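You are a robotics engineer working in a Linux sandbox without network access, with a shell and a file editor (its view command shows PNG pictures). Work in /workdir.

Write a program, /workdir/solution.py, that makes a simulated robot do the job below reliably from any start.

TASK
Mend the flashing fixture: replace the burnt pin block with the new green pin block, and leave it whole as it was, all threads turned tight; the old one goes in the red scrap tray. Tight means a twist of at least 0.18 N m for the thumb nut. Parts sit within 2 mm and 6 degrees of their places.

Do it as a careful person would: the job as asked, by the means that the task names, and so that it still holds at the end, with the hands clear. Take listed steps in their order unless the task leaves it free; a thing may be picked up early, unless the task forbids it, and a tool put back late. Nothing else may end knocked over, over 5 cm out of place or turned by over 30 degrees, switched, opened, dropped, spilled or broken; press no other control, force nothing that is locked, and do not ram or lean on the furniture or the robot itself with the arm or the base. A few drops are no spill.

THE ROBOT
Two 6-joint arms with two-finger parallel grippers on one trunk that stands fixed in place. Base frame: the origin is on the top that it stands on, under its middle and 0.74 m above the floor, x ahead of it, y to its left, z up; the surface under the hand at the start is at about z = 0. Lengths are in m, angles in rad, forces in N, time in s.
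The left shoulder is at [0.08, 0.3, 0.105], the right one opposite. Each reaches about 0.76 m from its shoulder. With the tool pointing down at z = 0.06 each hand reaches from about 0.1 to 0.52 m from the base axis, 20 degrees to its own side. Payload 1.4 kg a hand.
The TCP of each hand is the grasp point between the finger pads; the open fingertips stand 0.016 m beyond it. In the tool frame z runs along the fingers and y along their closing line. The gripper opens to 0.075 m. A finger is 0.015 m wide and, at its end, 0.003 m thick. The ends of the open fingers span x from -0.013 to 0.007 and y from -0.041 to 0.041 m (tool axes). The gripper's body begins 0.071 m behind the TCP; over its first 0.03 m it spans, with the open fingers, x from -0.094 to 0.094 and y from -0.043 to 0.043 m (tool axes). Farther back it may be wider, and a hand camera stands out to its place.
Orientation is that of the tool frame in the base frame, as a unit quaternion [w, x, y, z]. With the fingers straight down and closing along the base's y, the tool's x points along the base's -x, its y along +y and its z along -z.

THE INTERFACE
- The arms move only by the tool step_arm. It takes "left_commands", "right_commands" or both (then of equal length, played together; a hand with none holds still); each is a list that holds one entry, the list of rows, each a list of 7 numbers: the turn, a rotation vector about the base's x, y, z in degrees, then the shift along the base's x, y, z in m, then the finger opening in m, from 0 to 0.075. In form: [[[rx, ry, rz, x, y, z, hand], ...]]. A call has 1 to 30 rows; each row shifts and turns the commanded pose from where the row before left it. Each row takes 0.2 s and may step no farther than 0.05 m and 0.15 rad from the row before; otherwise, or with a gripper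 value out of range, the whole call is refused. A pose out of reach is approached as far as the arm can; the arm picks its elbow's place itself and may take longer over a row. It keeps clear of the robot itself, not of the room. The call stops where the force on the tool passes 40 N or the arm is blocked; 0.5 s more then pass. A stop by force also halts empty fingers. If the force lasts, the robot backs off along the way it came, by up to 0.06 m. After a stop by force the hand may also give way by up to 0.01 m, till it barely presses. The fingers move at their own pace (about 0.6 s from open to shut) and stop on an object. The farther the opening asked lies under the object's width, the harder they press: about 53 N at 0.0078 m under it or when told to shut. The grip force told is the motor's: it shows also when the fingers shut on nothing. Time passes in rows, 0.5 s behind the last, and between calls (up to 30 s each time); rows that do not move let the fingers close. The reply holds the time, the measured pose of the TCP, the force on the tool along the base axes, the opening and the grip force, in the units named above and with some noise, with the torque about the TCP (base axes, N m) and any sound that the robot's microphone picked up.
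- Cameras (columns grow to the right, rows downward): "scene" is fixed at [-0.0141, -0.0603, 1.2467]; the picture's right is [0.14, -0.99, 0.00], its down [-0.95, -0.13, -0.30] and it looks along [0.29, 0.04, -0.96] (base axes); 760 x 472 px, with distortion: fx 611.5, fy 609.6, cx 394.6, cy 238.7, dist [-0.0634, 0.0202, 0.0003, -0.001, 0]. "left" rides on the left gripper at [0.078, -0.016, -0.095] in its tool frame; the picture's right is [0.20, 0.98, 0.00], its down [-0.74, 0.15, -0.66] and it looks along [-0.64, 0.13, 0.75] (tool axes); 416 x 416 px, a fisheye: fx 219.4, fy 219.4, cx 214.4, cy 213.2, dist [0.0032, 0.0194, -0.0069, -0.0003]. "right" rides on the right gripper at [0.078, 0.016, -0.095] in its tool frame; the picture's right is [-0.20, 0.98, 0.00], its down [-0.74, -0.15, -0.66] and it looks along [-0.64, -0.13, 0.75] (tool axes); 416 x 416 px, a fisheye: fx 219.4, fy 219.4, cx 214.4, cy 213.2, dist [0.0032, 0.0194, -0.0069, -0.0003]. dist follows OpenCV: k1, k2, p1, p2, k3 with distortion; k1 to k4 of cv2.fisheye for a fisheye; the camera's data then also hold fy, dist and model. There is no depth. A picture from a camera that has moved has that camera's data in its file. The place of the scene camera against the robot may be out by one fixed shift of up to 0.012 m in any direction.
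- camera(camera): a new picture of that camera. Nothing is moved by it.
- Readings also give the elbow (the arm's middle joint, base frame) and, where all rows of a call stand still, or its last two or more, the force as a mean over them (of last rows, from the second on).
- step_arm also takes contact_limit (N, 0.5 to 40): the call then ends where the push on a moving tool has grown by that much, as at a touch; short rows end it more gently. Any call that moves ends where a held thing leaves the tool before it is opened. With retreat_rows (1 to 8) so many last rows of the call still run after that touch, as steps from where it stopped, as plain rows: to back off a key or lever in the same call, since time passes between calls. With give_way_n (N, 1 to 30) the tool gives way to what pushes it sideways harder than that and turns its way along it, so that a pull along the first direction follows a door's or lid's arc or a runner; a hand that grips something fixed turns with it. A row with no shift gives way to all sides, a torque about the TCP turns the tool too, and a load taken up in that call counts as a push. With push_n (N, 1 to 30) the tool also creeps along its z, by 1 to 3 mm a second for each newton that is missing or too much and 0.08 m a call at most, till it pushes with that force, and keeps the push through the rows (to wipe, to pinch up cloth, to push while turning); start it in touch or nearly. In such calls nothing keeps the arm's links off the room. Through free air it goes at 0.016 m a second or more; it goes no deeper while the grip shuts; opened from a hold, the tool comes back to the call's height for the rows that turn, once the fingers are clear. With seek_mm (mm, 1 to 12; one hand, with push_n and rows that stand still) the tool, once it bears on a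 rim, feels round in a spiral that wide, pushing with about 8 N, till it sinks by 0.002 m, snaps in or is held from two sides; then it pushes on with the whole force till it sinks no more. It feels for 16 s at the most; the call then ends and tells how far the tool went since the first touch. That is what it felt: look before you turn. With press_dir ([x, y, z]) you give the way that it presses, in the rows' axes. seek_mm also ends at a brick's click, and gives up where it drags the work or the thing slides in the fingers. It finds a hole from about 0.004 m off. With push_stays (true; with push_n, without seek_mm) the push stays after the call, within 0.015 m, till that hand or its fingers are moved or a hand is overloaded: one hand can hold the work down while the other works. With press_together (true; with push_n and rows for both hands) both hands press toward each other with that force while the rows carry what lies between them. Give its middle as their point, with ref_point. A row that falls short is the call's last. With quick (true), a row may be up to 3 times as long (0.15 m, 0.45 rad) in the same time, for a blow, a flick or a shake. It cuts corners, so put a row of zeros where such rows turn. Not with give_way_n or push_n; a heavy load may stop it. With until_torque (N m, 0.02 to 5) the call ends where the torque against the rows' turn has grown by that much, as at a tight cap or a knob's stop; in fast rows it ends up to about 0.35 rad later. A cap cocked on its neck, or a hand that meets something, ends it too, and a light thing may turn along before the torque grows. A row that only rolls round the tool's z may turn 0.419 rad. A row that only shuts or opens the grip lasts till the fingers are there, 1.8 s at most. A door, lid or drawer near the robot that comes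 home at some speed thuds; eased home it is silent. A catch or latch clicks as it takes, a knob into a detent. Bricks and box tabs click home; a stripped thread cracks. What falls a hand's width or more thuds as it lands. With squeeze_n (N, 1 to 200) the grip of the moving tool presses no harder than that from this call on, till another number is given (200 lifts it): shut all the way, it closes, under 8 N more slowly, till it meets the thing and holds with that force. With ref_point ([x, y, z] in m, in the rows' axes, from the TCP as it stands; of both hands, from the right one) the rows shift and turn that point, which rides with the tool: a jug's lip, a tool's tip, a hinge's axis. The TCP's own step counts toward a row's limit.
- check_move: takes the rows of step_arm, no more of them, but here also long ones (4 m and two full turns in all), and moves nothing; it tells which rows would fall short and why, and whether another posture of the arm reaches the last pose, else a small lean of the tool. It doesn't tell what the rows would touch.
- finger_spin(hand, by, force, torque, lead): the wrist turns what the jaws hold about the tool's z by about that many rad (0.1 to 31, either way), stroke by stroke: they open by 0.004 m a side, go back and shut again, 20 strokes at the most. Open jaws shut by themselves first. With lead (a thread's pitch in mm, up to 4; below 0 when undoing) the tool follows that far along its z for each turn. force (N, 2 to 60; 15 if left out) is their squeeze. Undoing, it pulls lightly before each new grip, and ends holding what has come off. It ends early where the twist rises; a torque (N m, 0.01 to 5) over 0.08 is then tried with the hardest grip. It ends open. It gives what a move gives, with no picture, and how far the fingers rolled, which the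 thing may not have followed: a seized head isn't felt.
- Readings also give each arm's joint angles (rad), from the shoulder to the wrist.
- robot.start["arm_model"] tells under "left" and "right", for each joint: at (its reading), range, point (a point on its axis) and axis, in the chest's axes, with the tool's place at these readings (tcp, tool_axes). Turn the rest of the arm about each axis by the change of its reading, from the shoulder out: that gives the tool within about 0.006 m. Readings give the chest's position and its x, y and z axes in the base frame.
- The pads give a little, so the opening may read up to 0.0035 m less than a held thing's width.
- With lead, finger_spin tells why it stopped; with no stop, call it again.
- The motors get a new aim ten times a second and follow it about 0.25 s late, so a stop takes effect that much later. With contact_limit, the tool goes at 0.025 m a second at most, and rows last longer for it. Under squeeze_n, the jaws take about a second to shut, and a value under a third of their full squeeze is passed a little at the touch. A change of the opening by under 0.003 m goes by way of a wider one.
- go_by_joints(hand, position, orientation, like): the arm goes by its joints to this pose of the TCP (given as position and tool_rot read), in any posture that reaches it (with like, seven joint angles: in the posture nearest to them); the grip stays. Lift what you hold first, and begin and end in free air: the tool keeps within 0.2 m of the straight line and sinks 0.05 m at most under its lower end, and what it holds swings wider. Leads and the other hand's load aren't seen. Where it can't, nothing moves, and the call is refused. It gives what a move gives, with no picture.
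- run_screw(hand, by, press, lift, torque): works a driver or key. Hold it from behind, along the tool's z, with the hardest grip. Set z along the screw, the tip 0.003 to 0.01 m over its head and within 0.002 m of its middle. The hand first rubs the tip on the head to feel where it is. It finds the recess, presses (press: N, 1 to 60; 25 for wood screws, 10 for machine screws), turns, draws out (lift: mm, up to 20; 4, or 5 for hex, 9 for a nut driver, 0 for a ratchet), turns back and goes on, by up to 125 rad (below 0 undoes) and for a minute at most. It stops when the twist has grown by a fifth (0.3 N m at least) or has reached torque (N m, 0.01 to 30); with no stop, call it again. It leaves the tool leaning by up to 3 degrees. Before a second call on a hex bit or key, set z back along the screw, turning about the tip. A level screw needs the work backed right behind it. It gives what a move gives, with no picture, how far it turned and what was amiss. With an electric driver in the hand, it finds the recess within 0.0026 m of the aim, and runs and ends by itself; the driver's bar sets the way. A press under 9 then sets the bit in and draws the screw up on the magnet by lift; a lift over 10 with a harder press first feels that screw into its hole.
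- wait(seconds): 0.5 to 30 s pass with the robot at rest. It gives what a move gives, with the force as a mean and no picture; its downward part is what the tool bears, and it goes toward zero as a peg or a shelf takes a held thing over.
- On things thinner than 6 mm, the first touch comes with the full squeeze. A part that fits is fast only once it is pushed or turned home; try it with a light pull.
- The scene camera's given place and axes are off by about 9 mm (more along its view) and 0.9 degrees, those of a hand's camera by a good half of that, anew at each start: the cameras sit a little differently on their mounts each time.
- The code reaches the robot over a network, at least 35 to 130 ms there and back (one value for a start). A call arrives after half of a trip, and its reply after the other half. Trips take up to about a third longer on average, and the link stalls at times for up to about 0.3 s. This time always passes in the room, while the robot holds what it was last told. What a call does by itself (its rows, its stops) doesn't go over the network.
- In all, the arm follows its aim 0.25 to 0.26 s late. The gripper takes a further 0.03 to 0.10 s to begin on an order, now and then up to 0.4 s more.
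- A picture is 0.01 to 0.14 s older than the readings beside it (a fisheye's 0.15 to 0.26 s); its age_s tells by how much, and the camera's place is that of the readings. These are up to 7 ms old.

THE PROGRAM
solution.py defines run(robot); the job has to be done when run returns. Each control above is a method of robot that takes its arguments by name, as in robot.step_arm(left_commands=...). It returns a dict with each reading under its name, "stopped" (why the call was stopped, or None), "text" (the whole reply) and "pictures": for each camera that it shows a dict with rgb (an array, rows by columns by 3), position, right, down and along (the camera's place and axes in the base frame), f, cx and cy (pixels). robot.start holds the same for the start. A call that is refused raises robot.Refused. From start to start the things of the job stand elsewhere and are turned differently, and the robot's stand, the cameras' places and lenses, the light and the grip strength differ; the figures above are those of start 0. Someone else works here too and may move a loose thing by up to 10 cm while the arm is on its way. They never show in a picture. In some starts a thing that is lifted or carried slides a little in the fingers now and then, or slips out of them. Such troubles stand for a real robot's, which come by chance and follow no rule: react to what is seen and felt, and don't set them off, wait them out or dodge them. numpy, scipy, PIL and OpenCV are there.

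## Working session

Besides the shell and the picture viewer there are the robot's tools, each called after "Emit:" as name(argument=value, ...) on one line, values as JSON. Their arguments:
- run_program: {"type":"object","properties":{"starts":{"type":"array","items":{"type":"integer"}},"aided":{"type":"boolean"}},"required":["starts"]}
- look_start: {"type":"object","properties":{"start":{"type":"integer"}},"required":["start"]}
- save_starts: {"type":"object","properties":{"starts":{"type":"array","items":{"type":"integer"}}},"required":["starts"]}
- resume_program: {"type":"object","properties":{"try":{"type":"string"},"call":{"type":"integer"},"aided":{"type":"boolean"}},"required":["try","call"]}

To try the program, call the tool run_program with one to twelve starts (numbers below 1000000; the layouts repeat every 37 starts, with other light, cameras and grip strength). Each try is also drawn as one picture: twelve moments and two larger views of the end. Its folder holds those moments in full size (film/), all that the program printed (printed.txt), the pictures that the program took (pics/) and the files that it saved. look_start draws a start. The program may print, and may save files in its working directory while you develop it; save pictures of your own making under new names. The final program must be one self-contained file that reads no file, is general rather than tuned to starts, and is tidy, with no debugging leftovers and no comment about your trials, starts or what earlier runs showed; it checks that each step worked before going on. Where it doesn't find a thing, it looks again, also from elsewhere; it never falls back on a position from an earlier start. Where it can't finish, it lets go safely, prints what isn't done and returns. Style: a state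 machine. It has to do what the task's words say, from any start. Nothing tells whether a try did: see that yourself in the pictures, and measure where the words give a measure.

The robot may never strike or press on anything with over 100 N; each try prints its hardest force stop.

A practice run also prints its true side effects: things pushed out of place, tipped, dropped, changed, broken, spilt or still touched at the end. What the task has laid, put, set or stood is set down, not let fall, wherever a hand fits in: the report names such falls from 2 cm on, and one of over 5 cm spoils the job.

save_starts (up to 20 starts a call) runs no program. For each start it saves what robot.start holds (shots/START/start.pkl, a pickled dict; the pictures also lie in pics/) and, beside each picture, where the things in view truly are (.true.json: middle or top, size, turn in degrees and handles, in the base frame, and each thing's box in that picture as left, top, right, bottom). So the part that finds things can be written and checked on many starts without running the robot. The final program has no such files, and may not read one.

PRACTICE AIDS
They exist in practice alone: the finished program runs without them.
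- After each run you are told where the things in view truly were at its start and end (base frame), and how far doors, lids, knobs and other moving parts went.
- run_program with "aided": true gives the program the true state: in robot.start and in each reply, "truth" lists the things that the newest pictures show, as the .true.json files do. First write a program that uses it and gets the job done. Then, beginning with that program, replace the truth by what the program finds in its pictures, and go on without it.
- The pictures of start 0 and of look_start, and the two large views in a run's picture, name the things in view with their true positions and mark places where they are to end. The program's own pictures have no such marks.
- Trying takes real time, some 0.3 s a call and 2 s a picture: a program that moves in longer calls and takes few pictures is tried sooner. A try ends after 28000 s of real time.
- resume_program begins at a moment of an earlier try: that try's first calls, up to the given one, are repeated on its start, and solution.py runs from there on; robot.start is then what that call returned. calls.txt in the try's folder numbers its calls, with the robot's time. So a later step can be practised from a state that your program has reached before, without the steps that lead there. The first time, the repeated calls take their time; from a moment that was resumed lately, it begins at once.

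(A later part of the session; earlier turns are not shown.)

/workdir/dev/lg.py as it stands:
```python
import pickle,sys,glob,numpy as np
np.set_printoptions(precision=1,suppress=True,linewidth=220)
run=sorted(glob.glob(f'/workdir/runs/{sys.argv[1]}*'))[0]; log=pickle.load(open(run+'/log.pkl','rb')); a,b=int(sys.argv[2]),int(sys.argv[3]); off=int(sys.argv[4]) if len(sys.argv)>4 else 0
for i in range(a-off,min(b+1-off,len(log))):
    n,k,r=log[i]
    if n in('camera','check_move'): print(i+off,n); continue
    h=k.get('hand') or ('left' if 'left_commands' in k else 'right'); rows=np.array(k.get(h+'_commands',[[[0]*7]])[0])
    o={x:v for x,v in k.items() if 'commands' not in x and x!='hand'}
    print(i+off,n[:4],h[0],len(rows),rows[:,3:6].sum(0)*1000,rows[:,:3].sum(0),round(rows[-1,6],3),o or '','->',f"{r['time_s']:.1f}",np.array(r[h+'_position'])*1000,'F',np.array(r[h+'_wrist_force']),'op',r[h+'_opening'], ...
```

Emit:
run_program(starts=[60,61,62,63,74,75,76,77,78,79,80,91], aided=true)

```text
start 60: the program ran to its end; ended at 1074 s after 553 calls; force stops 0; side effects: none; picture: runs/031_start60/film.png
truly, at the start (base frame, m): green pin block middle [0.385, 0.045, 0.009], turned 153.0 degrees; nest plate middle [0.3, 0.04, 0.037], turned -90.0 degrees; reference board middle [0.3, 0.04, 0.041], turned -90.0 degrees; red bridge middle [0.3, 0.04, 0.05], turned -90.0 degrees; thumb nut middle [0.3, 0.096, 0.066], turned -90.0 degrees; thumb nut middle [0.3, -0.016, 0.066], turned -90.0 degrees; burnt pin block middle [0.3, 0.04, 0.027], turned -90.0 degrees; red scrap tray top [0.287, -0.167, 0.004], turned -121.0 degrees; white plug middle [0.351, 0.295, 0.005], turned -90.0 degrees; white plug middle [0.351, 0.341, 0.005],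 turned -90.0 degrees; blue plug middle [0.348, 0.395, 0.005], turned -90.0 degrees; blue plug middle [0.347, 0.441, 0.005], turned -90.0 degrees; docked watch head middle [0.469, 0.47, 0.051], turned -20.0 degrees; red scrap tray middle [0.287, -0.167, 0.014], turned -121.0 degrees; white lead middle [0.229, 0.318, 0.002]; red plug middle [0.348, 0.495, 0.005], turned -90.0 degrees
truly, at the end (base frame, m): green pin block middle [0.3, 0.04, 0.027], turned -90.0 degrees; nest plate middle [0.3, 0.04, 0.037], turned -90.0 degrees; reference board middle [0.301, 0.039, 0.041], turned -89.0 degrees; red bridge middle [0.3, 0.04, 0.05], turned -90.0 degrees; thumb nut middle [0.3, 0.096, 0.066], turned -111.0 degrees; thumb nut middle [0.3, -0.016, 0.066], turned 115.0 degrees; burnt pin block middle [0.289, -0.169, 0.013], turned -121.0 degrees; red scrap tray top [0.287, -0.167, 0.004], turned -121.0 degrees; white plug middle [0.351, 0.341, 0.005], turned -90.0 degrees; white plug middle [0.351, 0.295, 0.005], turned -90.0 degrees; red scrap tray middle [0.287, -0.167, 0.014], turned -121.0 degrees; white lead middle [0.229, 0.318, 0.002]; blue lead middle [0.229, 0.418, 0.002]; fixture leaflet middle [0.559, -0.055, 0.133], turned -80.0 degrees; red lead middle [0.229, 0.518, 0.002]; wiring chart middle [0.637, 0.568, 0.144], turned -90.0 degrees
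Done: the green pin block is fitted, both nuts are tight and the burnt block is in the tray.

start 61: the program ran to its end; ended at 1276 s after 668 calls; force stops 0; side effects: none; picture: runs/031_start61/film.png
truly, at the start (base frame, m): green pin block middle [0.26, -0.153, 0.009], turned 73.0 degrees; nest plate middle [0.35, -0.06, 0.037], turned -90.0 degrees; reference board middle [0.35, -0.06, 0.041], turned -90.0 degrees; red bridge middle [0.35, -0.06, 0.05], turned -90.0 degrees; thumb nut middle [0.35, -0.004, 0.066], turned -90.0 degrees; thumb nut middle [0.35, -0.116, 0.066], turned -90.0 degrees; red scrap tray top [0.375, -0.287, 0.004], turned -81.0 degrees; blue plug middle [0.398, 0.295, 0.005], turned -90.0 degrees; blue plug middle [0.397, 0.341, 0.005], turned -90.0 degrees; red scrap tray middle [0.375, -0.287, 0.014], turned -81.0 degrees; white plug middle [0.401, 0.241, 0.005], turned -90.0 degrees; red plug middle [0.398, 0.395, 0.005], turned -90.0 degrees; white plug middle [0.401, 0.195, 0.005], turned -90.0 degrees; docked watch head middle [0.519, 0.37, 0.051], turned -20.0 degrees; blue lead middle [0.279, 0.318, 0.002]; red plug middle [0.397, 0.441, 0.005], turned -90.0 degrees
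truly, at the end (base frame, m): nest plate middle [0.35, -0.06, 0.037], turned -90.0 degrees; reference board middle [0.351, -0.059, 0.041], turned -89.0 degrees; red bridge middle [0.35, -0.06, 0.05], turned -90.0 degrees; thumb nut middle [0.35, -0.004, 0.066], turned -97.0 degrees; thumb nut middle [0.35, -0.116, 0.066], turned 73.0 degrees; burnt pin block middle [0.374, -0.288, 0.013], turned 99.0 degrees; red scrap tray top [0.375, -0.287, 0.004], turned -81.0 degrees; blue plug middle [0.398, 0.295, 0.005], turned -90.0 degrees; blue plug middle [0.397, 0.341, 0.005], turned -90.0 degrees; docked watch head middle [0.519, 0.37, 0.051], turned -20.0 degrees; red scrap tray middle [0.375, -0.287, 0.014], turned -81.0 degrees; white plug middle [0.401, 0.241, 0.005], turned -90.0 degrees; red plug middle [0.398, 0.395, 0.005], turned -90.0 degrees; white plug middle [0.401, 0.195, 0.005], turned -90.0 degrees; red plug middle [0.397, 0.441, 0.005], turned -90.0 degrees; blue lead middle [0.279, 0.318, 0.002]
grasp, red bridge: it slipped out of the fingers
grasp, reference board: the fingers have missed it
Done: the green pin block is fitted, both nuts are tight and the burnt block is in the tray.

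start 62: the program ran to its end; ended at 1268 s after 646 calls; force stops 0; side effects: none; picture: runs/031_start62/film.png
truly, at the start (base frame, m): green pin block middle [0.349, 0.192, 0.009], turned -41.0 degrees; nest plate middle [0.3, 0.04, 0.037], turned -90.0 degrees; reference board middle [0.3, 0.04, 0.041], turned -90.0 degrees; red bridge middle [0.3, 0.04, 0.05], turned -90.0 degrees; thumb nut middle [0.3, 0.096, 0.066], turned -90.0 degrees; thumb nut middle [0.3, -0.016, 0.066], turned -90.0 degrees; burnt pin block middle [0.3, 0.04, 0.027], turned -90.0 degrees; red scrap tray top [0.302, -0.142, 0.004], turned -74.0 degrees; white plug middle [0.351, 0.295, 0.005], turned -90.0 degrees; white plug middle [0.351, 0.341, 0.005], turned -90.0 degrees; blue plug middle [0.348, 0.395, 0.005], turned -90.0 degrees; blue plug middle [0.347, 0.441, 0.005], turned -90.0 degrees; docked watch head middle [0.469, 0.47, 0.051], turned -20.0 degrees; white lead middle [0.229, 0.318, 0.002]; red scrap tray middle [0.302, -0.142, 0.014], turned -74.0 degrees; red plug middle [0.348, 0.495, 0.005], turned -90.0 degrees
truly, at the end (base frame, m): green pin block middle [0.3, 0.04, 0.027], turned -90.0 degrees; nest plate middle [0.3, 0.04, 0.037], turned -90.0 degrees; reference board middle [0.3, 0.041, 0.041], turned -90.0 degrees; red bridge middle [0.3, 0.04, 0.05], turned -90.0 degrees; thumb nut middle [0.3, 0.096, 0.066], turned 58.0 degrees; thumb nut middle [0.3, -0.016, 0.066], turned 36.0 degrees; burnt pin block middle [0.304, -0.143, 0.013], turned 15.0 degrees; red scrap tray top [0.302, -0.142, 0.004], turned -74.0 degrees; white plug middle [0.351, 0.295, 0.005], turned -90.0 degrees; white plug middle [0.351, 0.341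, 0.005], turned -90.0 degrees; blue plug middle [0.348, 0.395, 0.005], turned -90.0 degrees; blue plug middle [0.347, 0.441, 0.005], turned -90.0 degrees; docked watch head middle [0.469, 0.47, 0.051], turned -20.0 degrees; white lead middle [0.229, 0.318, 0.002]; red scrap tray middle [0.302, -0.142, 0.014], turned -74.0 degrees; red plug middle [0.348, 0.495, 0.005], turned -90.0 degrees
verify, reference board: it does not sit in its place
Done: the green pin block is fitted, both nuts are tight and the burnt block is in the tray.

start 63: the program ran to its end; ended at 1141 s after 581 calls; force stops 0; side effects: none; picture: runs/031_start63/film.png
truly, at the start (base frame, m): green pin block middle [0.389, 0.223, 0.009], turned -6.0 degrees; nest plate middle [0.35, 0.04, 0.037], turned -90.0 degrees; reference board middle [0.35, 0.04, 0.041], turned -90.0 degrees; red bridge middle [0.35, 0.04, 0.05], turned -90.0 degrees; thumb nut middle [0.35, 0.096, 0.066], turned -90.0 degrees; thumb nut middle [0.35, -0.016, 0.066], turned -90.0 degrees; red scrap tray top [0.352, -0.157, 0.004], turned -124.0 degrees; white plug middle [0.401, 0.295, 0.005], turned -90.0 degrees; white plug middle [0.401, 0.341, 0.005], turned -90.0 degrees; blue plug middle [0.398, 0.395, 0.005], turned -90.0 degrees; white lead middle [0.279, 0.318, 0.002]; blue plug middle [0.397, 0.441, 0.005], turned -90.0 degrees; red scrap tray middle [0.352, -0.157, 0.014], turned -124.0 degrees; blue lead middle [0.279, 0.418, 0.002]; docked watch head middle [0.519, 0.47, 0.051], turned -20.0 degrees; red plug middle [0.398, 0.495, 0.005], turned -90.0 degrees
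truly, at the end (base frame, m): green pin block middle [0.35, 0.04, 0.027], turned -90.0 degrees; nest plate middle [0.35, 0.04, 0.037], turned -90.0 degrees; reference board middle [0.351, 0.04, 0.041], turned -90.0 degrees; red bridge middle [0.35, 0.04, 0.05], turned -90.0 degrees; thumb nut middle [0.35, 0.096, 0.066], turned -77.0 degrees; thumb nut middle [0.35, -0.016, 0.066], turned 83.0 degrees; burnt pin block middle [0.355, -0.16, 0.013], turned -124.0 degrees; red scrap tray top [0.352, -0.157, 0.004], turned -124.0 degrees; white plug middle [0.401, 0.295, 0.005], turned -90.0 degrees; white plug middle [0.401, 0.341, 0.005], turned -90.0 degrees; blue plug middle [0.398, 0.395, 0.005], turned -90.0 degrees; white lead middle [0.279, 0.318, 0.002]; blue plug middle [0.397, 0.441, 0.005], turned -90.0 degrees; red scrap tray middle [0.352, -0.157, 0.014], turned -124.0 degrees; blue lead middle [0.279, 0.418, 0.002]; red plug middle [0.397, 0.541, 0.005], turned -90.0 degrees
seat, nest plate: it stays 0.0227 m from its place
seat, red bridge: it slipped out of the fingers
Done: the green pin block is fitted, both nuts are tight and the burnt block is in the tray.

start 74: the program ran to its end; ended at 1310 s after 655 calls; force stops 0; side effects: none; picture: runs/031_start74/film.png
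truly, at the start (base frame, m): green pin block middle [0.375, 0.138, 0.009], turned 143.0 degrees; nest plate middle [0.35, -0.01, 0.037], turned -90.0 degrees; reference board middle [0.35, -0.01, 0.041], turned -90.0 degrees; red bridge middle [0.35, -0.01, 0.05], turned -90.0 degrees; thumb nut middle [0.35, 0.046, 0.066], turned -90.0 degrees; thumb nut middle [0.35, -0.066, 0.066], turned -90.0 degrees; red scrap tray top [0.369, -0.185, 0.004], turned -98.0 degrees; white plug middle [0.401, 0.291, 0.005], turned -90.0 degrees; blue plug middle [0.398, 0.345, 0.005], turned -90.0 degrees; white plug middle [0.401, 0.245, 0.005], turned -90.0 degrees; blue plug middle [0.397, 0.391, 0.005], turned -90.0 degrees; red scrap tray middle [0.369, -0.185, 0.014], turned -98.0 degrees; white lead middle [0.279, 0.268, 0.002]; blue lead middle [0.279, 0.368, 0.002]; red plug middle [0.398, 0.445, 0.005], turned -90.0 degrees; red plug middle [0.397, 0.491, 0.005], turned -90.0 degrees
truly, at the end (base frame, m): nest plate middle [0.35, -0.01, 0.037], turned -90.0 degrees; reference board middle [0.35, -0.009, 0.041], turned -89.0 degrees; red bridge middle [0.35, -0.01, 0.05], turned -90.0 degrees; thumb nut middle [0.35, 0.046, 0.066], turned 48.0 degrees; thumb nut middle [0.35, -0.066, 0.066], turned -159.0 degrees; burnt pin block middle [0.373, -0.182, 0.013], turned -8.0 degrees; red scrap tray top [0.369, -0.185, 0.004], turned -98.0 degrees; white plug middle [0.401, 0.291, 0.005], turned -90.0 degrees; white plug middle [0.401, 0.245, 0.005], turned -90.0 degrees; blue plug middle [0.398, 0.345, 0.005], turned -90.0 degrees; blue plug middle [0.397, 0.391, 0.005], turned -90.0 degrees; red scrap tray middle [0.369, -0.185, 0.014], turned -98.0 degrees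; docked watch head middle [0.519, 0.42, 0.051], turned -20.0 degrees; white lead middle [0.279, 0.268, 0.002]; blue lead middle [0.279, 0.368, 0.002]; docked watch head middle [0.519, 0.512, 0.051], turned -20.0 degrees
Done: the green pin block is fitted, both nuts are tight and the burnt block is in the tray.

start 75: the program ran to its end; ended at 1245 s after 624 calls; force stops 0; side effects: none; picture: runs/031_start75/film.png
truly, at the start (base frame, m): green pin block middle [0.343, 0.194, 0.009], turned -99.0 degrees; nest plate middle [0.3, 0.04, 0.037], turned -90.0 degrees; reference board middle [0.3, 0.04, 0.041], turned -90.0 degrees; red bridge middle [0.3, 0.04, 0.05], turned -90.0 degrees; thumb nut middle [0.3, 0.096, 0.066], turned -90.0 degrees; thumb nut middle [0.3, -0.016, 0.066], turned -90.0 degrees; red scrap tray top [0.32, -0.156, 0.004], turned -59.0 degrees; white plug middle [0.351, 0.295, 0.005], turned -90.0 degrees; white plug middle [0.351, 0.341, 0.005], turned -90.0 degrees; blue plug middle [0.348, 0.395, 0.005], turned -90.0 degrees; blue plug middle [0.347, 0.441, 0.005], turned -90.0 degrees; red scrap tray middle [0.32, -0.156, 0.014], turned -59.0 degrees; docked watch head middle [0.469, 0.47, 0.051], turned -20.0 degrees; white lead middle [0.229, 0.318, 0.002]; red plug middle [0.348, 0.495, 0.005], turned -90.0 degrees; blue lead middle [0.229, 0.418, 0.002]
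truly, at the end (base frame, m): green pin block middle [0.3, 0.04, 0.027], turned -90.0 degrees; nest plate middle [0.3, 0.04, 0.037], turned -90.0 degrees; reference board middle [0.301, 0.039, 0.041], turned -91.0 degrees; red bridge middle [0.3, 0.04, 0.05], turned -90.0 degrees; thumb nut middle [0.3, 0.096, 0.066], turned -84.0 degrees; thumb nut middle [0.3, -0.016, 0.066], turned 49.0 degrees; burnt pin block middle [0.323, -0.156, 0.013], turned 31.0 degrees; red scrap tray top [0.32, -0.156, 0.004], turned -59.0 degrees; white plug middle [0.351, 0.341, 0.005], turned -90.0 degrees; white plug middle [0.351, 0.295, 0.005], turned -90.0 degrees; blue plug middle [0.348, 0.395, 0.005], turned -90.0 degrees; blue plug middle [0.347, 0.441, 0.005], turned -90.0 degrees; docked watch head middle [0.469, 0.47, 0.051], turned -20.0 degrees; red scrap tray middle [0.32, -0.156, 0.014], turned -59.0 degrees; white lead middle [0.229, 0.318, 0.002]; red plug middle [0.348, 0.495, 0.005], turned -90.0 degrees
grasp, reference board: the fingers have missed it
Done: the green pin block is fitted, both nuts are tight and the burnt block is in the tray.

start 76: the program ran to its end; ended at 1142 s after 579 calls; force stops 0; side effects: none; picture: runs/031_start76/film.png
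truly, at the start (base frame, m): green pin block middle [0.399, 0.057, 0.009], turned -17.0 degrees; nest plate middle [0.3, -0.01, 0.037], turned -90.0 degrees; reference board middle [0.3, -0.01, 0.041], turned -90.0 degrees; red bridge middle [0.3, -0.01, 0.05], turned -90.0 degrees; thumb nut middle [0.3, 0.046, 0.066], turned -90.0 degrees; thumb nut middle [0.3, -0.066, 0.066], turned -90.0 degrees; burnt pin block middle [0.3, -0.01, 0.027], turned -90.0 degrees; red scrap tray top [0.211, -0.201, 0.004], turned -88.0 degrees; white plug middle [0.351, 0.291, 0.005], turned -90.0 degrees; blue plug middle [0.348, 0.345, 0.005], turned -90.0 degrees; white plug middle [0.351, 0.245, 0.005], turned -90.0 degrees; docked watch head middle [0.469, 0.42, 0.051], turned -20.0 degrees; blue plug middle [0.347, 0.391, 0.005], turned -90.0 degrees; red plug middle [0.348, 0.445, 0.005], turned -90.0 degrees; white lead middle [0.229, 0.268, 0.002]; blue lead middle [0.229, 0.368, 0.002]
truly, at the end (base frame, m): green pin block middle [0.3, -0.01, 0.027], turned -90.0 degrees; nest plate middle [0.3, -0.01, 0.037], turned -90.0 degrees; reference board middle [0.3, -0.011, 0.041], turned -90.0 degrees; red bridge middle [0.3, -0.01, 0.05], turned -90.0 degrees; thumb nut middle [0.3, 0.046, 0.066], turned 179.0 degrees; thumb nut middle [0.3, -0.066, 0.066], turned 79.0 degrees; burnt pin block middle [0.213, -0.201, 0.013], turned 2.0 degrees; red scrap tray top [0.211, -0.201, 0.004], turned -88.0 degrees; white plug middle [0.351, 0.291, 0.005], turned -90.0 degrees; white plug middle [0.351, 0.245, 0.005], turned -90.0 degrees; docked watch head middle [0.469, 0.42, 0.051], turned -20.0 degrees; white lead middle [0.229, 0.268, 0.002]; blue lead middle [0.229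, 0.368, 0.002]; red scrap tray middle [0.211, -0.201, 0.014], turned -88.0 degrees; fixture leaflet middle [0.597, -0.127, 0.133], turned -95.0 degrees; red lead middle [0.229, 0.468, 0.002]
Done: the green pin block is fitted, both nuts are tight and the burnt block is in the tray.

start 77: the program ran to its end; ended at 1137 s after 572 calls; force stops 0; side effects: none; picture: runs/031_start77/film.png
truly, at the start (base frame, m): green pin block middle [0.246, 0.205, 0.009], turned -117.0 degrees; nest plate middle [0.3, 0.04, 0.037], turned -90.0 degrees; reference board middle [0.3, 0.04, 0.041], turned -90.0 degrees; red bridge middle [0.3, 0.04, 0.05], turned -90.0 degrees; thumb nut middle [0.3, 0.096, 0.066], turned -90.0 degrees; thumb nut middle [0.3, -0.016, 0.066], turned -90.0 degrees; burnt pin block middle [0.3, 0.04, 0.027], turned -90.0 degrees; red scrap tray top [0.29, -0.193, 0.004], turned -74.0 degrees; white plug middle [0.351, 0.295, 0.005], turned -90.0 degrees; white plug middle [0.351, 0.341, 0.005], turned -90.0 degrees; blue plug middle [0.348, 0.395, 0.005], turned -90.0 degrees; red scrap tray middle [0.29, -0.193, 0.014], turned -74.0 degrees; blue plug middle [0.347, 0.441, 0.005], turned -90.0 degrees; docked watch head middle [0.469, 0.47, 0.051], turned -20.0 degrees; white lead middle [0.229, 0.318, 0.002]; red plug middle [0.348, 0.495, 0.005], turned -90.0 degrees
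truly, at the end (base frame, m): green pin block middle [0.3, 0.04, 0.027], turned -90.0 degrees; nest plate middle [0.3, 0.04, 0.037], turned -90.0 degrees; reference board middle [0.301, 0.039, 0.041], turned -88.0 degrees; red bridge middle [0.3, 0.04, 0.05], turned -90.0 degrees; thumb nut middle [0.3, 0.096, 0.066], turned -82.0 degrees; thumb nut middle [0.3, -0.016, 0.066], turned 158.0 degrees; burnt pin block middle [0.291, -0.195, 0.013], turned -164.0 degrees; red scrap tray top [0.29, -0.193, 0.004], turned -74.0 degrees; white plug middle [0.351, 0.295, 0.005], turned -90.0 degrees; white plug middle [0.351, 0.341, 0.005], turned -90.0 degrees; blue plug middle [0.348, 0.395, 0.005], turned -90.0 degrees; red scrap tray middle [0.29, -0.193, 0.014], turned -74.0 degrees; blue plug middle [0.347, 0.441, 0.005], turned -90.0 degrees; white lead middle [0.229, 0.318, 0.002]; docked watch head middle [0.469, 0.47, 0.051], turned -20.0 degrees; blue lead middle [0.229, 0.418, 0.002]
Done: the green pin block is fitted, both nuts are tight and the burnt block is in the tray.

start 78: the program ran to its end; ended at 1291 s after 652 calls; force stops 0; side effects: none; picture: runs/031_start78/film.png
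truly, at the start (base frame, m): green pin block middle [0.38, 0.086, 0.009], turned 32.0 degrees; nest plate middle [0.35, -0.06, 0.037], turned -90.0 degrees; reference board middle [0.35, -0.06, 0.041], turned -90.0 degrees; red bridge middle [0.35, -0.06, 0.05], turned -90.0 degrees; thumb nut middle [0.35, -0.004, 0.066], turned -90.0 degrees; thumb nut middle [0.35, -0.116, 0.066], turned -90.0 degrees; burnt pin block middle [0.35, -0.06, 0.027], turned -90.0 degrees; red scrap tray top [0.372, -0.277, 0.004], turned -99.0 degrees; blue plug middle [0.398, 0.295, 0.005], turned -90.0 degrees; red scrap tray middle [0.372, -0.277, 0.014], turned -99.0 degrees; blue plug middle [0.397, 0.341, 0.005], turned -90.0 degrees; white plug middle [0.401, 0.241, 0.005], turned -90.0 degrees; red plug middle [0.398, 0.395, 0.005], turned -90.0 degrees; white plug middle [0.401, 0.195, 0.005], turned -90.0 degrees; docked watch head middle [0.519, 0.37, 0.051], turned -20.0 degrees; blue lead middle [0.279, 0.318, 0.002]
truly, at the end (base frame, m): green pin block middle [0.35, -0.06, 0.027], turned -90.0 degrees; nest plate middle [0.35, -0.06, 0.037], turned -90.0 degrees; reference board middle [0.35, -0.06, 0.041], turned -89.0 degrees; red bridge middle [0.35, -0.06, 0.05], turned -90.0 degrees; thumb nut middle [0.35, -0.004, 0.066], turned -180.0 degrees; thumb nut middle [0.35, -0.116, 0.066], turned 94.0 degrees; burnt pin block middle [0.375, -0.278, 0.013], turned -99.0 degrees; red scrap tray top [0.372, -0.277, 0.004], turned -99.0 degrees; red scrap tray middle [0.372, -0.277, 0.014], turned -99.0 degrees; blue plug middle [0.398, 0.295, 0.005], turned -90.0 degrees; blue plug middle [0.397, 0.341, 0.005], turned -90.0 degrees; white plug middle [0.401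, 0.241, 0.005], turned -90.0 degrees; white plug middle [0.401, 0.195, 0.005], turned -90.0 degrees; red plug middle [0.398, 0.395, 0.005], turned -90.0 degrees; docked watch head middle [0.519, 0.37, 0.051], turned -20.0 degrees; blue lead middle [0.279, 0.318, 0.002]
Done: the green pin block is fitted, both nuts are tight and the burnt block is in the tray.

start 79: the program ran to its end; ended at 1357 s after 694 calls; force stops 0; side effects: none; picture: runs/031_start79/film.png
truly, at the start (base frame, m): green pin block middle [0.327, 0.204, 0.009], turned 120.0 degrees; nest plate middle [0.3, 0.04, 0.037], turned -90.0 degrees; reference board middle [0.3, 0.04, 0.041], turned -90.0 degrees; red bridge middle [0.3, 0.04, 0.05], turned -90.0 degrees; thumb nut middle [0.3, 0.096, 0.066], turned -90.0 degrees; thumb nut middle [0.3, -0.016, 0.066], turned -90.0 degrees; burnt pin block middle [0.3, 0.04, 0.027], turned -90.0 degrees; red scrap tray top [0.39, -0.157, 0.004], turned -98.0 degrees; white plug middle [0.351, 0.295, 0.005], turned -90.0 degrees; white plug middle [0.351, 0.341, 0.005], turned -90.0 degrees; blue plug middle [0.348, 0.395, 0.005], turned -90.0 degrees; red scrap tray middle [0.39, -0.157, 0.014], turned -98.0 degrees; blue plug middle [0.347, 0.441, 0.005], turned -90.0 degrees; docked watch head middle [0.469, 0.47, 0.051], turned -20.0 degrees; white lead middle [0.229, 0.318, 0.002]; red plug middle [0.348, 0.495, 0.005], turned -90.0 degrees
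truly, at the end (base frame, m): green pin block middle [0.3, 0.04, 0.027], turned -90.0 degrees; nest plate middle [0.3, 0.04, 0.037], turned -90.0 degrees; reference board middle [0.3, 0.04, 0.041], turned -89.0 degrees; red bridge middle [0.3, 0.04, 0.05], turned -90.0 degrees; thumb nut middle [0.3, 0.096, 0.066], turned -12.0 degrees; thumb nut middle [0.3, -0.016, 0.066], turned -116.0 degrees; burnt pin block middle [0.388, -0.157, 0.013], turned -7.0 degrees; red scrap tray top [0.39, -0.157, 0.004], turned -98.0 degrees; white plug middle [0.351, 0.295, 0.005], turned -90.0 degrees; white plug middle [0.351, 0.341, 0.005], turned -90.0 degrees; blue plug middle [0.348, 0.395, 0.005], turned -90.0 degrees; red scrap tray middle [0.39, -0.157, 0.014], turned -98.0 degrees; blue plug middle [0.347, 0.441, 0.005], turned -90.0 degrees; white lead middle [0.229, 0.318, 0.002]; docked watch head middle [0.469, 0.47, 0.051], turned -20.0 degrees; blue lead middle [0.229, 0.418, 0.002]
seat, green pin block: it slipped out of the fingers
seat, left thumb nut: it stays 0.0044 m from its place
Done: the green pin block is fitted, both nuts are tight and the burnt block is in the tray.

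start 80: the program ran to its end; ended at 1315 s after 650 calls; force stops 0; side effects: none; picture: runs/031_start80/film.png
truly, at the start (base frame, m): green pin block middle [0.185, 0.172, 0.009], turned 36.0 degrees; nest plate middle [0.35, 0.04, 0.037], turned -90.0 degrees; reference board middle [0.35, 0.04, 0.041], turned -90.0 degrees; red bridge middle [0.35, 0.04, 0.05], turned -90.0 degrees; thumb nut middle [0.35, 0.096, 0.066], turned -90.0 degrees; thumb nut middle [0.35, -0.016, 0.066], turned -90.0 degrees; burnt pin block middle [0.35, 0.04, 0.027], turned -90.0 degrees; red scrap tray top [0.284, -0.136, 0.004], turned -117.0 degrees; white plug middle [0.401, 0.295, 0.005], turned -90.0 degrees; white plug middle [0.401, 0.341, 0.005], turned -90.0 degrees; blue plug middle [0.398, 0.395, 0.005], turned -90.0 degrees; white lead middle [0.279, 0.318, 0.002]; blue plug middle [0.397, 0.441, 0.005], turned -90.0 degrees; blue lead middle [0.279, 0.418, 0.002]; docked watch head middle [0.519, 0.47, 0.051], turned -20.0 degrees; red scrap tray middle [0.284, -0.136, 0.014], turned -117.0 degrees
truly, at the end (base frame, m): green pin block middle [0.35, 0.04, 0.027], turned -90.0 degrees; nest plate middle [0.35, 0.04, 0.037], turned -90.0 degrees; reference board middle [0.351, 0.04, 0.041], turned -90.0 degrees; red bridge middle [0.35, 0.04, 0.05], turned -90.0 degrees; thumb nut middle [0.35, 0.096, 0.066], turned -1.0 degrees; thumb nut middle [0.35, -0.016, 0.066], turned -69.0 degrees; burnt pin block middle [0.287, -0.137, 0.013], turned -117.0 degrees; red scrap tray top [0.284, -0.136, 0.004], turned -117.0 degrees; white plug middle [0.401, 0.295, 0.005], turned -90.0 degrees; white plug middle [0.401, 0.341, 0.005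], turned -90.0 degrees; blue plug middle [0.398, 0.395, 0.005], turned -90.0 degrees; white lead middle [0.279, 0.318, 0.002]; blue plug middle [0.397, 0.441, 0.005], turned -90.0 degrees; blue lead middle [0.279, 0.418, 0.002]; docked watch head middle [0.519, 0.47, 0.051], turned -20.0 degrees; red plug middle [0.398, 0.495, 0.005], turned -90.0 degrees
Done: the green pin block is fitted, both nuts are tight and the burnt block is in the tray.

start 91: the program ran to its end; ended at 1173 s after 599 calls; force stops 0; side effects: none; picture: runs/031_start91/film.png
truly, at the start (base frame, m): green pin block middle [0.173, 0.227, 0.009], turned 19.0 degrees; nest plate middle [0.3, 0.04, 0.037], turned -90.0 degrees; reference board middle [0.3, 0.04, 0.041], turned -90.0 degrees; red bridge middle [0.3, 0.04, 0.05], turned -90.0 degrees; thumb nut middle [0.3, 0.096, 0.066], turned -90.0 degrees; thumb nut middle [0.3, -0.016, 0.066], turned -90.0 degrees; burnt pin block middle [0.3, 0.04, 0.027], turned -90.0 degrees; red scrap tray top [0.321, -0.166, 0.004], turned -120.0 degrees; white plug middle [0.351, 0.295, 0.005], turned -90.0 degrees; white plug middle [0.351, 0.341, 0.005], turned -90.0 degrees; blue plug middle [0.348, 0.395, 0.005], turned -90.0 degrees; blue plug middle [0.347, 0.441, 0.005], turned -90.0 degrees; red scrap tray middle [0.321, -0.166, 0.014], turned -120.0 degrees; docked watch head middle [0.469, 0.47, 0.051], turned -20.0 degrees; white lead middle [0.229, 0.318, 0.002]; red plug middle [0.348, 0.495, 0.005], turned -90.0 degrees
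truly, at the end (base frame, m): green pin block middle [0.3, 0.04, 0.027], turned -90.0 degrees; nest plate middle [0.3, 0.04, 0.037], turned -90.0 degrees; reference board middle [0.301, 0.04, 0.041], turned -88.0 degrees; red bridge middle [0.3, 0.04, 0.05], turned -90.0 degrees; thumb nut middle [0.3, 0.096, 0.066], turned -23.0 degrees; thumb nut middle [0.3, -0.016, 0.066], turned 92.0 degrees; burnt pin block middle [0.323, -0.167, 0.013], turned -121.0 degrees; red scrap tray top [0.321, -0.166, 0.004], turned -120.0 degrees; white plug middle [0.351, 0.295, 0.005], turned -90.0 degrees; white plug middle [0.351, 0.341, 0.005], turned -90.0 degrees; blue plug middle [0.348, 0.395, 0.005], turned -90.0 degrees; red scrap tray middle [0.321, -0.166, 0.014], turned -120.0 degrees; blue plug middle [0.347, 0.441, 0.005], turned -90.0 degrees; docked watch head middle [0.469, 0.47, 0.051], turned -20.0 degrees; white lead middle [0.229, 0.318, 0.002]; red plug middle [0.348, 0.495, 0.005], turned -90.0 degrees
seat, reference board: it stays 0.0022 m from its place
Done: the green pin block is fitted, both nuts are tight and the burnt block is in the tray.
```

```bash
cd /workdir/dev; python t18.py 031; for s in 61 63 79; do grep -B3 -A7 "slipped" ../runs/031_start$s/trace.txt | cut -c1-150; echo; done; grep -B4 -A5 "nut: it stays" ../runs/031_start79/trace.txt | cut -c1-170; grep -B6 -A3 "plate: it stays" ../runs/031_start63/trace.txt | cut -c1-150
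```

```text
031/60 | l 0t4 (23@0.3) 0 P-29 | l -29 (23@4.9) -29 S1z41 END 1.0 0
031/61 | r 0 (23@0.9) 1 P32 | r 32 (14@7.8) 32 | r 32 (23@5.3) 33 S1z41 END 1.0 0
031/62 | l 0 (22@0.6) 0 P0 | r 0 (22@5.3) -1 S1t3z41 | l -1t3 (23@0.5) -1t3 S0z41 END 0.0 0
031/63 | l 0 (23@1.1) 0 P0 | l 0 (22@5.4) -1 S1t3z41 END 0.0 0
031/74 | r 0 (22@1.3) 0 P1 | r 1 (22@5.2) 0 S1t3z41 END 1.0 0
031/75 | l 0 (26@0.4) (23@2.2) 0 P-59 | l -59 (14@7.0) -62 | l -62 (23@5.3) -64 S-1t3z41 END -1.0 0
031/76 | l 0 (22@0.9) 0 P0 | l 0 (22@5.2) -1 S0t3z41 END 0.0 0
031/77 | l 0 (23@0.4) 1 P1 | l 1 (23@5.3) 1 S2z41 END 2.0 0
031/78 | r 4 (23@1.6) 4 P4 | r 4 (22@6.5) 5 S1z41 END 1.0 0
031/79 | l 0 (22@0.6) 0 P3 | l 3 (22@6.0) 3 S1z41 END 1.0 0
031/80 | l 0 (23@0.1) -1 P0 | l 0 (22@5.2) -2 S0z41 END 0.0 0
031/91 | l 0 (22@1.1) 0 P1 | l 0 (22@7.1) 1 S0t3z41 S2z41 END 2.0 0
[120] park r left thumb nut 302s/23s [409.0, 64.0, 7.0] y41.0 t0 [314.0, -189.0, 7.0] y-90.0 t0
[128] check r left thumb nut 302s/2s [409.0, 64.0, 7.0] y41.0 t0 [314.0, -189.0, 7.0] y-90.0 t0
[130] pick r red bridge 321s/26s [350.0, -60.0, 50.0] y-90.0 t0
grasp, red bridge: it slipped out of the fingers
[141] grasp r red bridge 326s/8s [350.0, -60.0, 50.0] y-90.0 t0
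[143] recover r red bridge 330s/3s [350.0, -60.0, 50.0] y-90.0 t0
[145] check r red bridge 330s/1s [350.0, -60.0, 50.0] y-90.0 t0
[147] pick r red bridge 346s/21s [350.0, -60.0, 50.0] y-90.0 t0
[158] grasp r red bridge 352s/8s [352.0, -58.0, 82.0] y-90.0 t1
    [166] lower True z-expected -2.2 xy [ 1.99 -0.34]
[161] park r red bridge 365s/17s [188.0, -63.0, 10.0] y-90.0 t0

[358] verify l reference board 683s/12s [352.0, 39.0, 41.0] y-89.0 t3
[363] pick l red bridge 702s/24s [178.0, 45.0, 10.0] y-90.0 t0
[373] grasp l red bridge 706s/7s [179.0, 43.0, 17.0] y-90.0 t0
seat, red bridge: it slipped out of the fingers
[376] seat l red bridge 708s/3s [191.0, 31.0, 10.0] y-81.0 t0
[377] recover l red bridge 712s/3s [191.0, 31.0, 10.0] y-81.0 t0
[379] check l red bridge 712s/3s [191.0, 31.0, 10.0] y-81.0 t0
[381] pick l red bridge 731s/25s [191.0, 31.0, 10.0] y-81.0 t0
[393] grasp l red bridge 736s/8s [192.0, 29.0, 17.0] y-81.0 t0
    [406] lower True z-expected -1.5 xy [-0.42  0.99]
[396] seat l red bridge 758s/43s [350.0, 40.0, 50.0] y-90.0 t2

[272] find l green pin block 547s/10s [168.0, -92.0, 9.0] y-90.0 t0
[277] pick r green pin block 576s/30s [168.0, -92.0, 9.0] y-90.0 t0
[291] grasp r green pin block 580s/7s [169.0, -92.0, 20.0] y-91.0 t0
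seat, green pin block: it slipped out of the fingers
[294] seat r green pin block 583s/4s [182.0, -82.0, 9.0] y-91.0 t0
[295] recover r green pin block 586s/4s [182.0, -82.0, 9.0] y-91.0 t0
[297] check r green pin block 586s/2s [182.0, -82.0, 9.0] y-91.0 t0
[299] pick r green pin block 600s/18s [182.0, -82.0, 9.0] y-91.0 t0
[308] grasp r green pin block 604s/8s [183.0, -80.0, 12.0] y-92.0 t0
    [326] lower True z-expected 0.5 xy [-0.6  -0.45]
[311] seat r green pin block 633s/52s [300.0, 40.0, 27.0] y-90.0 t0

[446] verify l red bridge 823s/4s [300.0, 40.0, 50.0] y-90.0 t0
[449] pick l left thumb nut 845s/29s [178.0, 145.0, 7.0] y103.0 t0 [235.0, -79.0, 7.0] y-62.0 t0
[461] grasp l left thumb nut 849s/9s [179.0, 143.0, 17.0] y103.0 t0 [235.0, -79.0, 7.0] y-62.0 t0
    [478] lower True z-expected 1.7 xy [ 1.85 -0.24]
seat, left thumb nut: it stays 0.0044 m from its place
[464] seat l left thumb nut 873s/52s [302.0, 93.0, 77.0] y-166.0 t1 [235.0, -79.0, 7.0] y-62.0 t0
[479] recover l left thumb nut 874s/4s [304.0, 92.0, 100.0] y-166.0 t1 [235.0, -79.0, 7.0] y-62.0 t0
    [499] lower True z-expected -2.4 xy [-0.53  0.55]
[480] seat l left thumb nut 911s/76s [300.0, 96.0, 72.0] y14.0 t0 [235.0, -79.0, 7.0] y-62.0 t0
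    [504] seat off [-0.41 -0.05] -0.0 q0.97 True
    [275] lower True z-expected -1.3 xy [-0.23  0.31]
[261] pick l nest plate 543s/29s [248.0, 45.0, 3.0] y-91.0 t0
[276] grasp l nest plate 547s/7s [248.0, 43.0, 13.0] y-91.0 t0
    [290] lower True z-expected 34.0 xy [-1.36  1.03]
    [295] lower True z-expected 20.9 xy [-0.05  0.63]
    [299] lower True z-expected 20.8 xy [-0.12  0.29]
seat, nest plate: it stays 0.0227 m from its place
[279] seat l nest plate 585s/65s [350.0, 41.0, 60.0] y-90.0 t0
[300] recover l nest plate 587s/3s [349.0, 42.0, 83.0] y-90.0 t0
    [312] lower True z-expected 1.2 xy [0.13 0.82]
```

View /workdir/runs/031_start61/film.png

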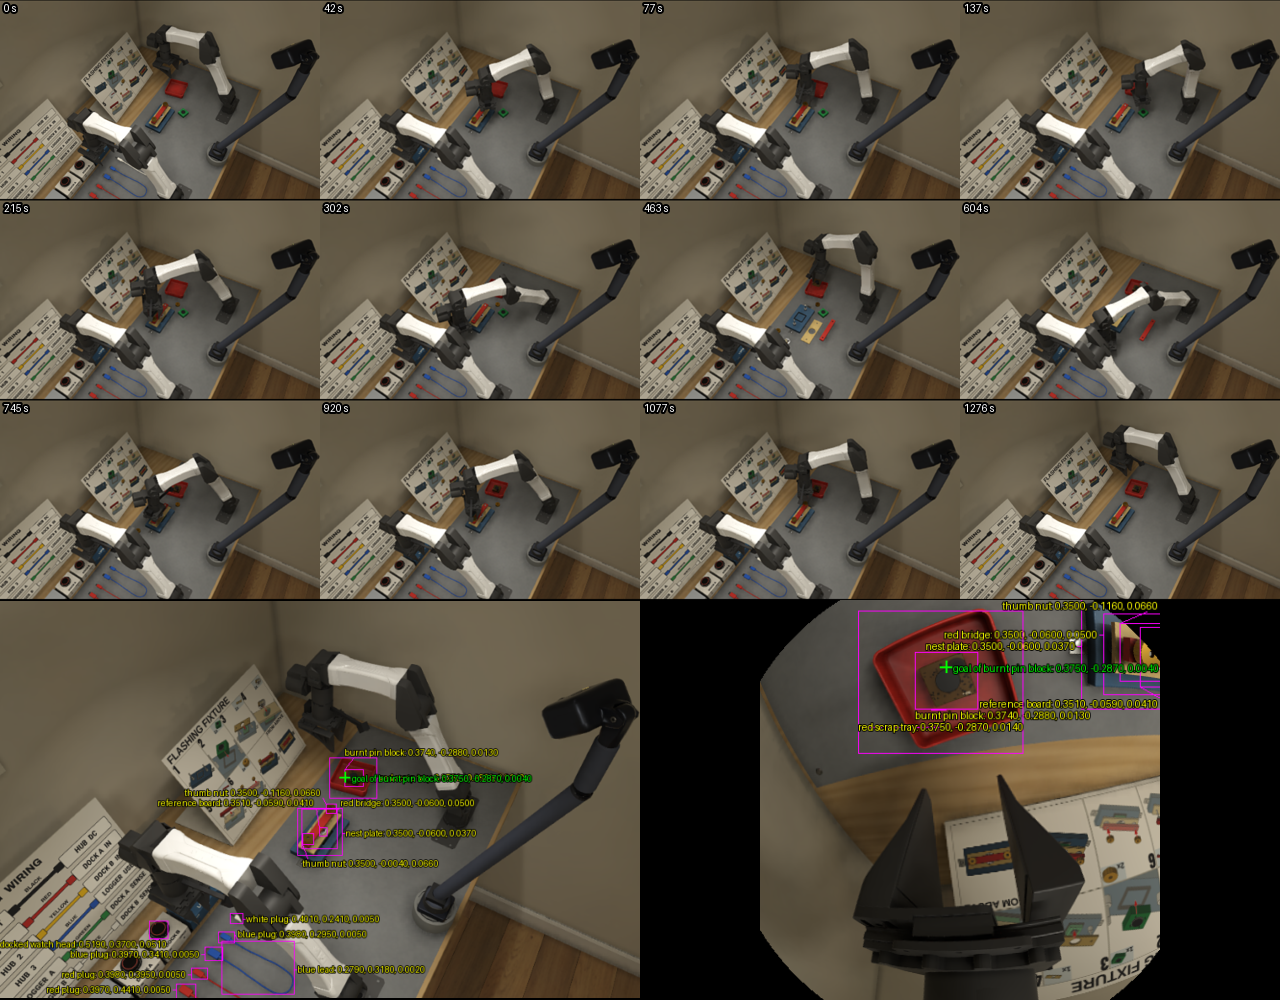

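```bash
cd /workdir/dev; grep -n "reference board" ../runs/031_start61/trace.txt | cut -c1-120; n=$(grep -A1 "fingers have missed" ../runs/031_start61/trace.txt | tail -1 | sed 's/\[\([0-9]*\)\].*/\1/'); python lg.py 031_start61 $((n-22)) $((n+2)) | cut -c1-130; n=$(grep -A1 "fingers have missed" ../runs/031_start75/trace.txt | tail -1 | sed 's/\[\([0-9]*\)\].*/\1/'); python lg.py 031_start75 $((n-12)) $((n+2)) | cut -c1-130
```

```text
25:[171] pick r reference board 384s/23s [350.0, -60.0, 41.0] y-90.0 t0
26:[184] grasp r reference board 388s/7s [351.0, -58.0, 51.0] y-89.0 t0
28:[187] park r reference board 402s/19s [339.0, 93.0, 4.0] y-58.0 t0
29:[195] check r reference board 402s/1s [339.0, 93.0, 4.0] y-58.0 t0
56:[314] pick r reference board 621s/48s [339.0, 93.0, 4.0] y-58.0 t0
57:grasp, reference board: the fingers have missed it
58:[338] grasp r reference board 627s/7s [333.0, 88.0, 4.0] y-58.0 t0
59:[340] recover r reference board 629s/3s [333.0, 88.0, 4.0] y-58.0 t0
60:[342] check r reference board 629s/2s [333.0, 88.0, 4.0] y-58.0 t0
62:[344] pick r reference board 692s/69s [333.0, 88.0, 4.0] y-58.0 t0
63:[381] grasp r reference board 697s/8s [336.0, 92.0, 18.0] y-57.0 t1
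65:[384] seat r reference board 711s/26s [351.0, -59.0, 41.0] y-89.0 t0
67:[394] verify r reference board 716s/11s [351.0, -59.0, 41.0] y-89.0 t0
316 camera
317 step r 7 [  0.3   4.2 -36.2] [-2.2  2.1  0.7] 0.05  -> 587.9 [323.6 113.3  33. ] F [-2.1 -2.7  0. ] op 0.0501   
318 camera
319 step r 7 [-1.5 -0.3 -0.8] [ 0.1  0.6 -0. ] 0.05  -> 590.1 [322.9 113.4  28.7] F [1.3 2.3 0.5] op 0.0501   
320 step r 8 [-0.5 -0.2  2.1] [ 0.2 -0.  -0.1] 0.05  -> 592.3 [322.2 112.7  29.7] F [3.  3.2 0.3] op 0.0501   
321 step r 7 [-0.1  0.2  1.5] [ 0.3 -0.1 -0.1] 0.05  -> 594.4 [322.3 113.   31.1] F [2.1 4.  0.6] op 0.0501   
322 step r 3 [ 0.1  0.  -8.3] [-0. -0. -0.] 0.05  -> 595.5 [322.1 113.   22.5] F [ 2.3  4.3 -0.3] op 0.0501   
323 camera
324 step r 8 [0.5 0.9 3.1] [ 0.4 -0.  -0.1] 0.05  -> 598.1 [323.5 115.7  30.8] F [ 0.1 -0.4  0.3] op 0.0501   
325 step r 6 [-0.6 -1.1 -3.1] [-0.4  0.2 -0. ] 0.05  -> 599.9 [321.7 113.6  24.1] F [2.1 3.6 0.6] op 0.0501   
326 step r 7 [0.5 0.2 0.9] [-0.  -0.1 -0.1] 0.05  -> 601.9 [322.4 114.7  26.2] F [0.6 1.7 0.6] op 0.0501   
327 step r 7 [ 0.1 -0.5 -0.3] [-0.1  0.  -0.1] 0.05  -> 603.9 [322.4 113.1  25.6] F [-0.3 -0.1 -0.1] op 0.0501   
328 step r 7 [  0.1   0.  -10.8] [-0. -0. -0.] 0.05 {'contact_limit': 4} -> 605.4 [323.7 116.8  22.8] F [-2.1 -2.8 -0.4] op 0.0501
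329 step r 5 [ 0.   0.  -7.9] [-0.  0. -0.] 0.05 {'contact_limit': 4} -> 606.5 [323.5 116.3  22.4] F [-2.8 -3.8 -0.5] op 0.0501 st
330 step r 5 [ 0.   0.  -7.5] [-0.  0. -0.] 0.05 {'contact_limit': 7} -> 607.9 [323.  114.7  20.3] F [-1.5 -2.5  0.1] op 0.0501 st
331 step r 4 [ 0.   0.  -5.4] [-0.  0. -0.] 0.05 {'contact_limit': 7} -> 609.3 [323.3 116.2  20.5] F [-0.4  1.6  1.7] op 0.0501 st
332 step r 3 [-0.1 -0.   5.7] [0. 0. 0.] 0.05  -> 610.5 [324.2 117.3  27.5] F [-1.7 -3.  -0.5] op 0.0501   
333 step r 7 [-1.6 -3.4 -1.3] [-0.8  0.6 -0.3] 0.05  -> 612.5 [322.  111.8  27.4] F [0.3 0.5 0.4] op 0.0501   
334 step r 7 [ 0.3  1.3 -0.7] [ 0.4 -0.1 -0.1] 0.05  -> 614.5 [321.8 112.5  21.5] F [ 1.8  4.3 -0.1] op 0.0501   
335 step r 8 [0.5 0.8 2.8] [ 0.5 -0.2 -0.1] 0.05  -> 616.7 [321.8 113.6  23.7] F [3.  3.7 1. ] op 0.0501   
336 step r 7 [0.5 0.2 1.5] [ 0.3 -0.2  0. ] 0.05  -> 618.7 [322.3 113.1  25.7] F [1.8 4.5 0. ] op 0.0501   
337 step r 3 [0. 0. 0.] [0. 0. 0.] 0.042  -> 619.9 [321.9 112.9  25. ] F [0.  0.2 0.2] op 0.0418   
338 step r 3 [0. 0. 0.] [0. 0. 0.] 0.05  -> 621.1 [321.7 113.2  25.3] F [ 0.7 -0.3 -1.2] op 0.0498   
339 step r 6 [0. 0. 0.] [0. 0. 0.] 0.0 {'squeeze_n': 20} -> 625.3 [322.7 114.1  28.3] F [1.  3.5 3.4] op 0.0141   
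340 step r 3 [0. 0. 0.] [0. 0. 0.] 0.05  -> 626.6 [322.6 114.9  28.7] F [-1.4 -2.6 -1. ] op 0.0499   
329 step l 8 [-2.6  1.7  2.1] [-0.2  0.8 -0.2] 0.05  -> 639.8 [236.9 -79.8  27.4] F [ 1.4 -1.9  1. ] op 0.0502   
330 step l 7 [ 0.6 -1.7 -0.5] [-0.3 -0.1 -0.1] 0.05  -> 641.8 [237.4 -81.6  27.2] F [ 0.1 -0.5  0.4] op 0.0502   
331 step l 7 [ 0.3 -0.6 -0.4] [-0.  -0.1 -0.1] 0.05  -> 643.8 [237.8 -82.6  28.8] F [-0.1 -0.4  1.6] op 0.0502   
332 step l 6 [ 0.  -0.  -1.3] [ 0.1 -0.  -0.2] 0.05  -> 645.6 [237.6 -82.5  27.1] F [ 0.6 -1.5  0.2] op 0.0502   
333 step l 3 [0. 0. 0.] [0. 0. 0.] 0.042  -> 647.5 [237.  -83.3  27.7] F [ 0.   2.6 -0.2] op 0.0421   
334 step l 3 [0. 0. 0.] [0. 0. 0.] 0.05  -> 648.9 [237.  -82.9  27.1] F [-0.3  1.9 -0.1] op 0.0499   
335 step l 7 [ 0.9  0.3 -0.5] [ 0.1  0.1 -0.1] 0.05  -> 651.0 [237.9 -82.8  27.7] F [0.5 0.1 0.8] op 0.0499   
336 step l 3 [0. 0. 0.] [0. 0. 0.] 0.042  -> 652.7 [237.6 -83.   27.2] F [0.2 1.1 0. ] op 0.0416   
337 step l 3 [0. 0. 0.] [0. 0. 0.] 0.05  -> 654.1 [238.3 -82.7  26.9] F [-1.3  2.1  0. ] op 0.0497   
338 step l 3 [0. 0. 0.] [0. 0. 0.] 0.042  -> 655.3 [238.1 -82.8  27. ] F [-0.3  2.4  0.1] op 0.0416   
339 step l 3 [0. 0. 0.] [0. 0. 0.] 0.05  -> 656.7 [238.  -82.9  27. ] F [-1.6  1.9  0.1] op 0.0497   
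340 step l 3 [0. 0. 0.] [0. 0. 0.] 0.042  -> 658.1 [238.2 -83.3  26.9] F [-1.1  3.1  0. ] op 0.0416   
341 step l 3 [0. 0. 0.] [0. 0. 0.] 0.05  -> 659.3 [238.1 -83.4  26.7] F [-0.8  1.1  0.7] op 0.0497   
342 step l 6 [0. 0. 0.] [0. 0. 0.] 0.0 {'squeeze_n': 20} -> 663.1 [239.1 -84.2  27.6] F [-0.1  3.1  0.6] op 0.014   
343 step l 3 [0. 0. 0.] [0. 0. 0.] 0.05  -> 664.8 [238.5 -84.3  26.9] F [-0.9  3.4 -0.3] op 0.0499   
```

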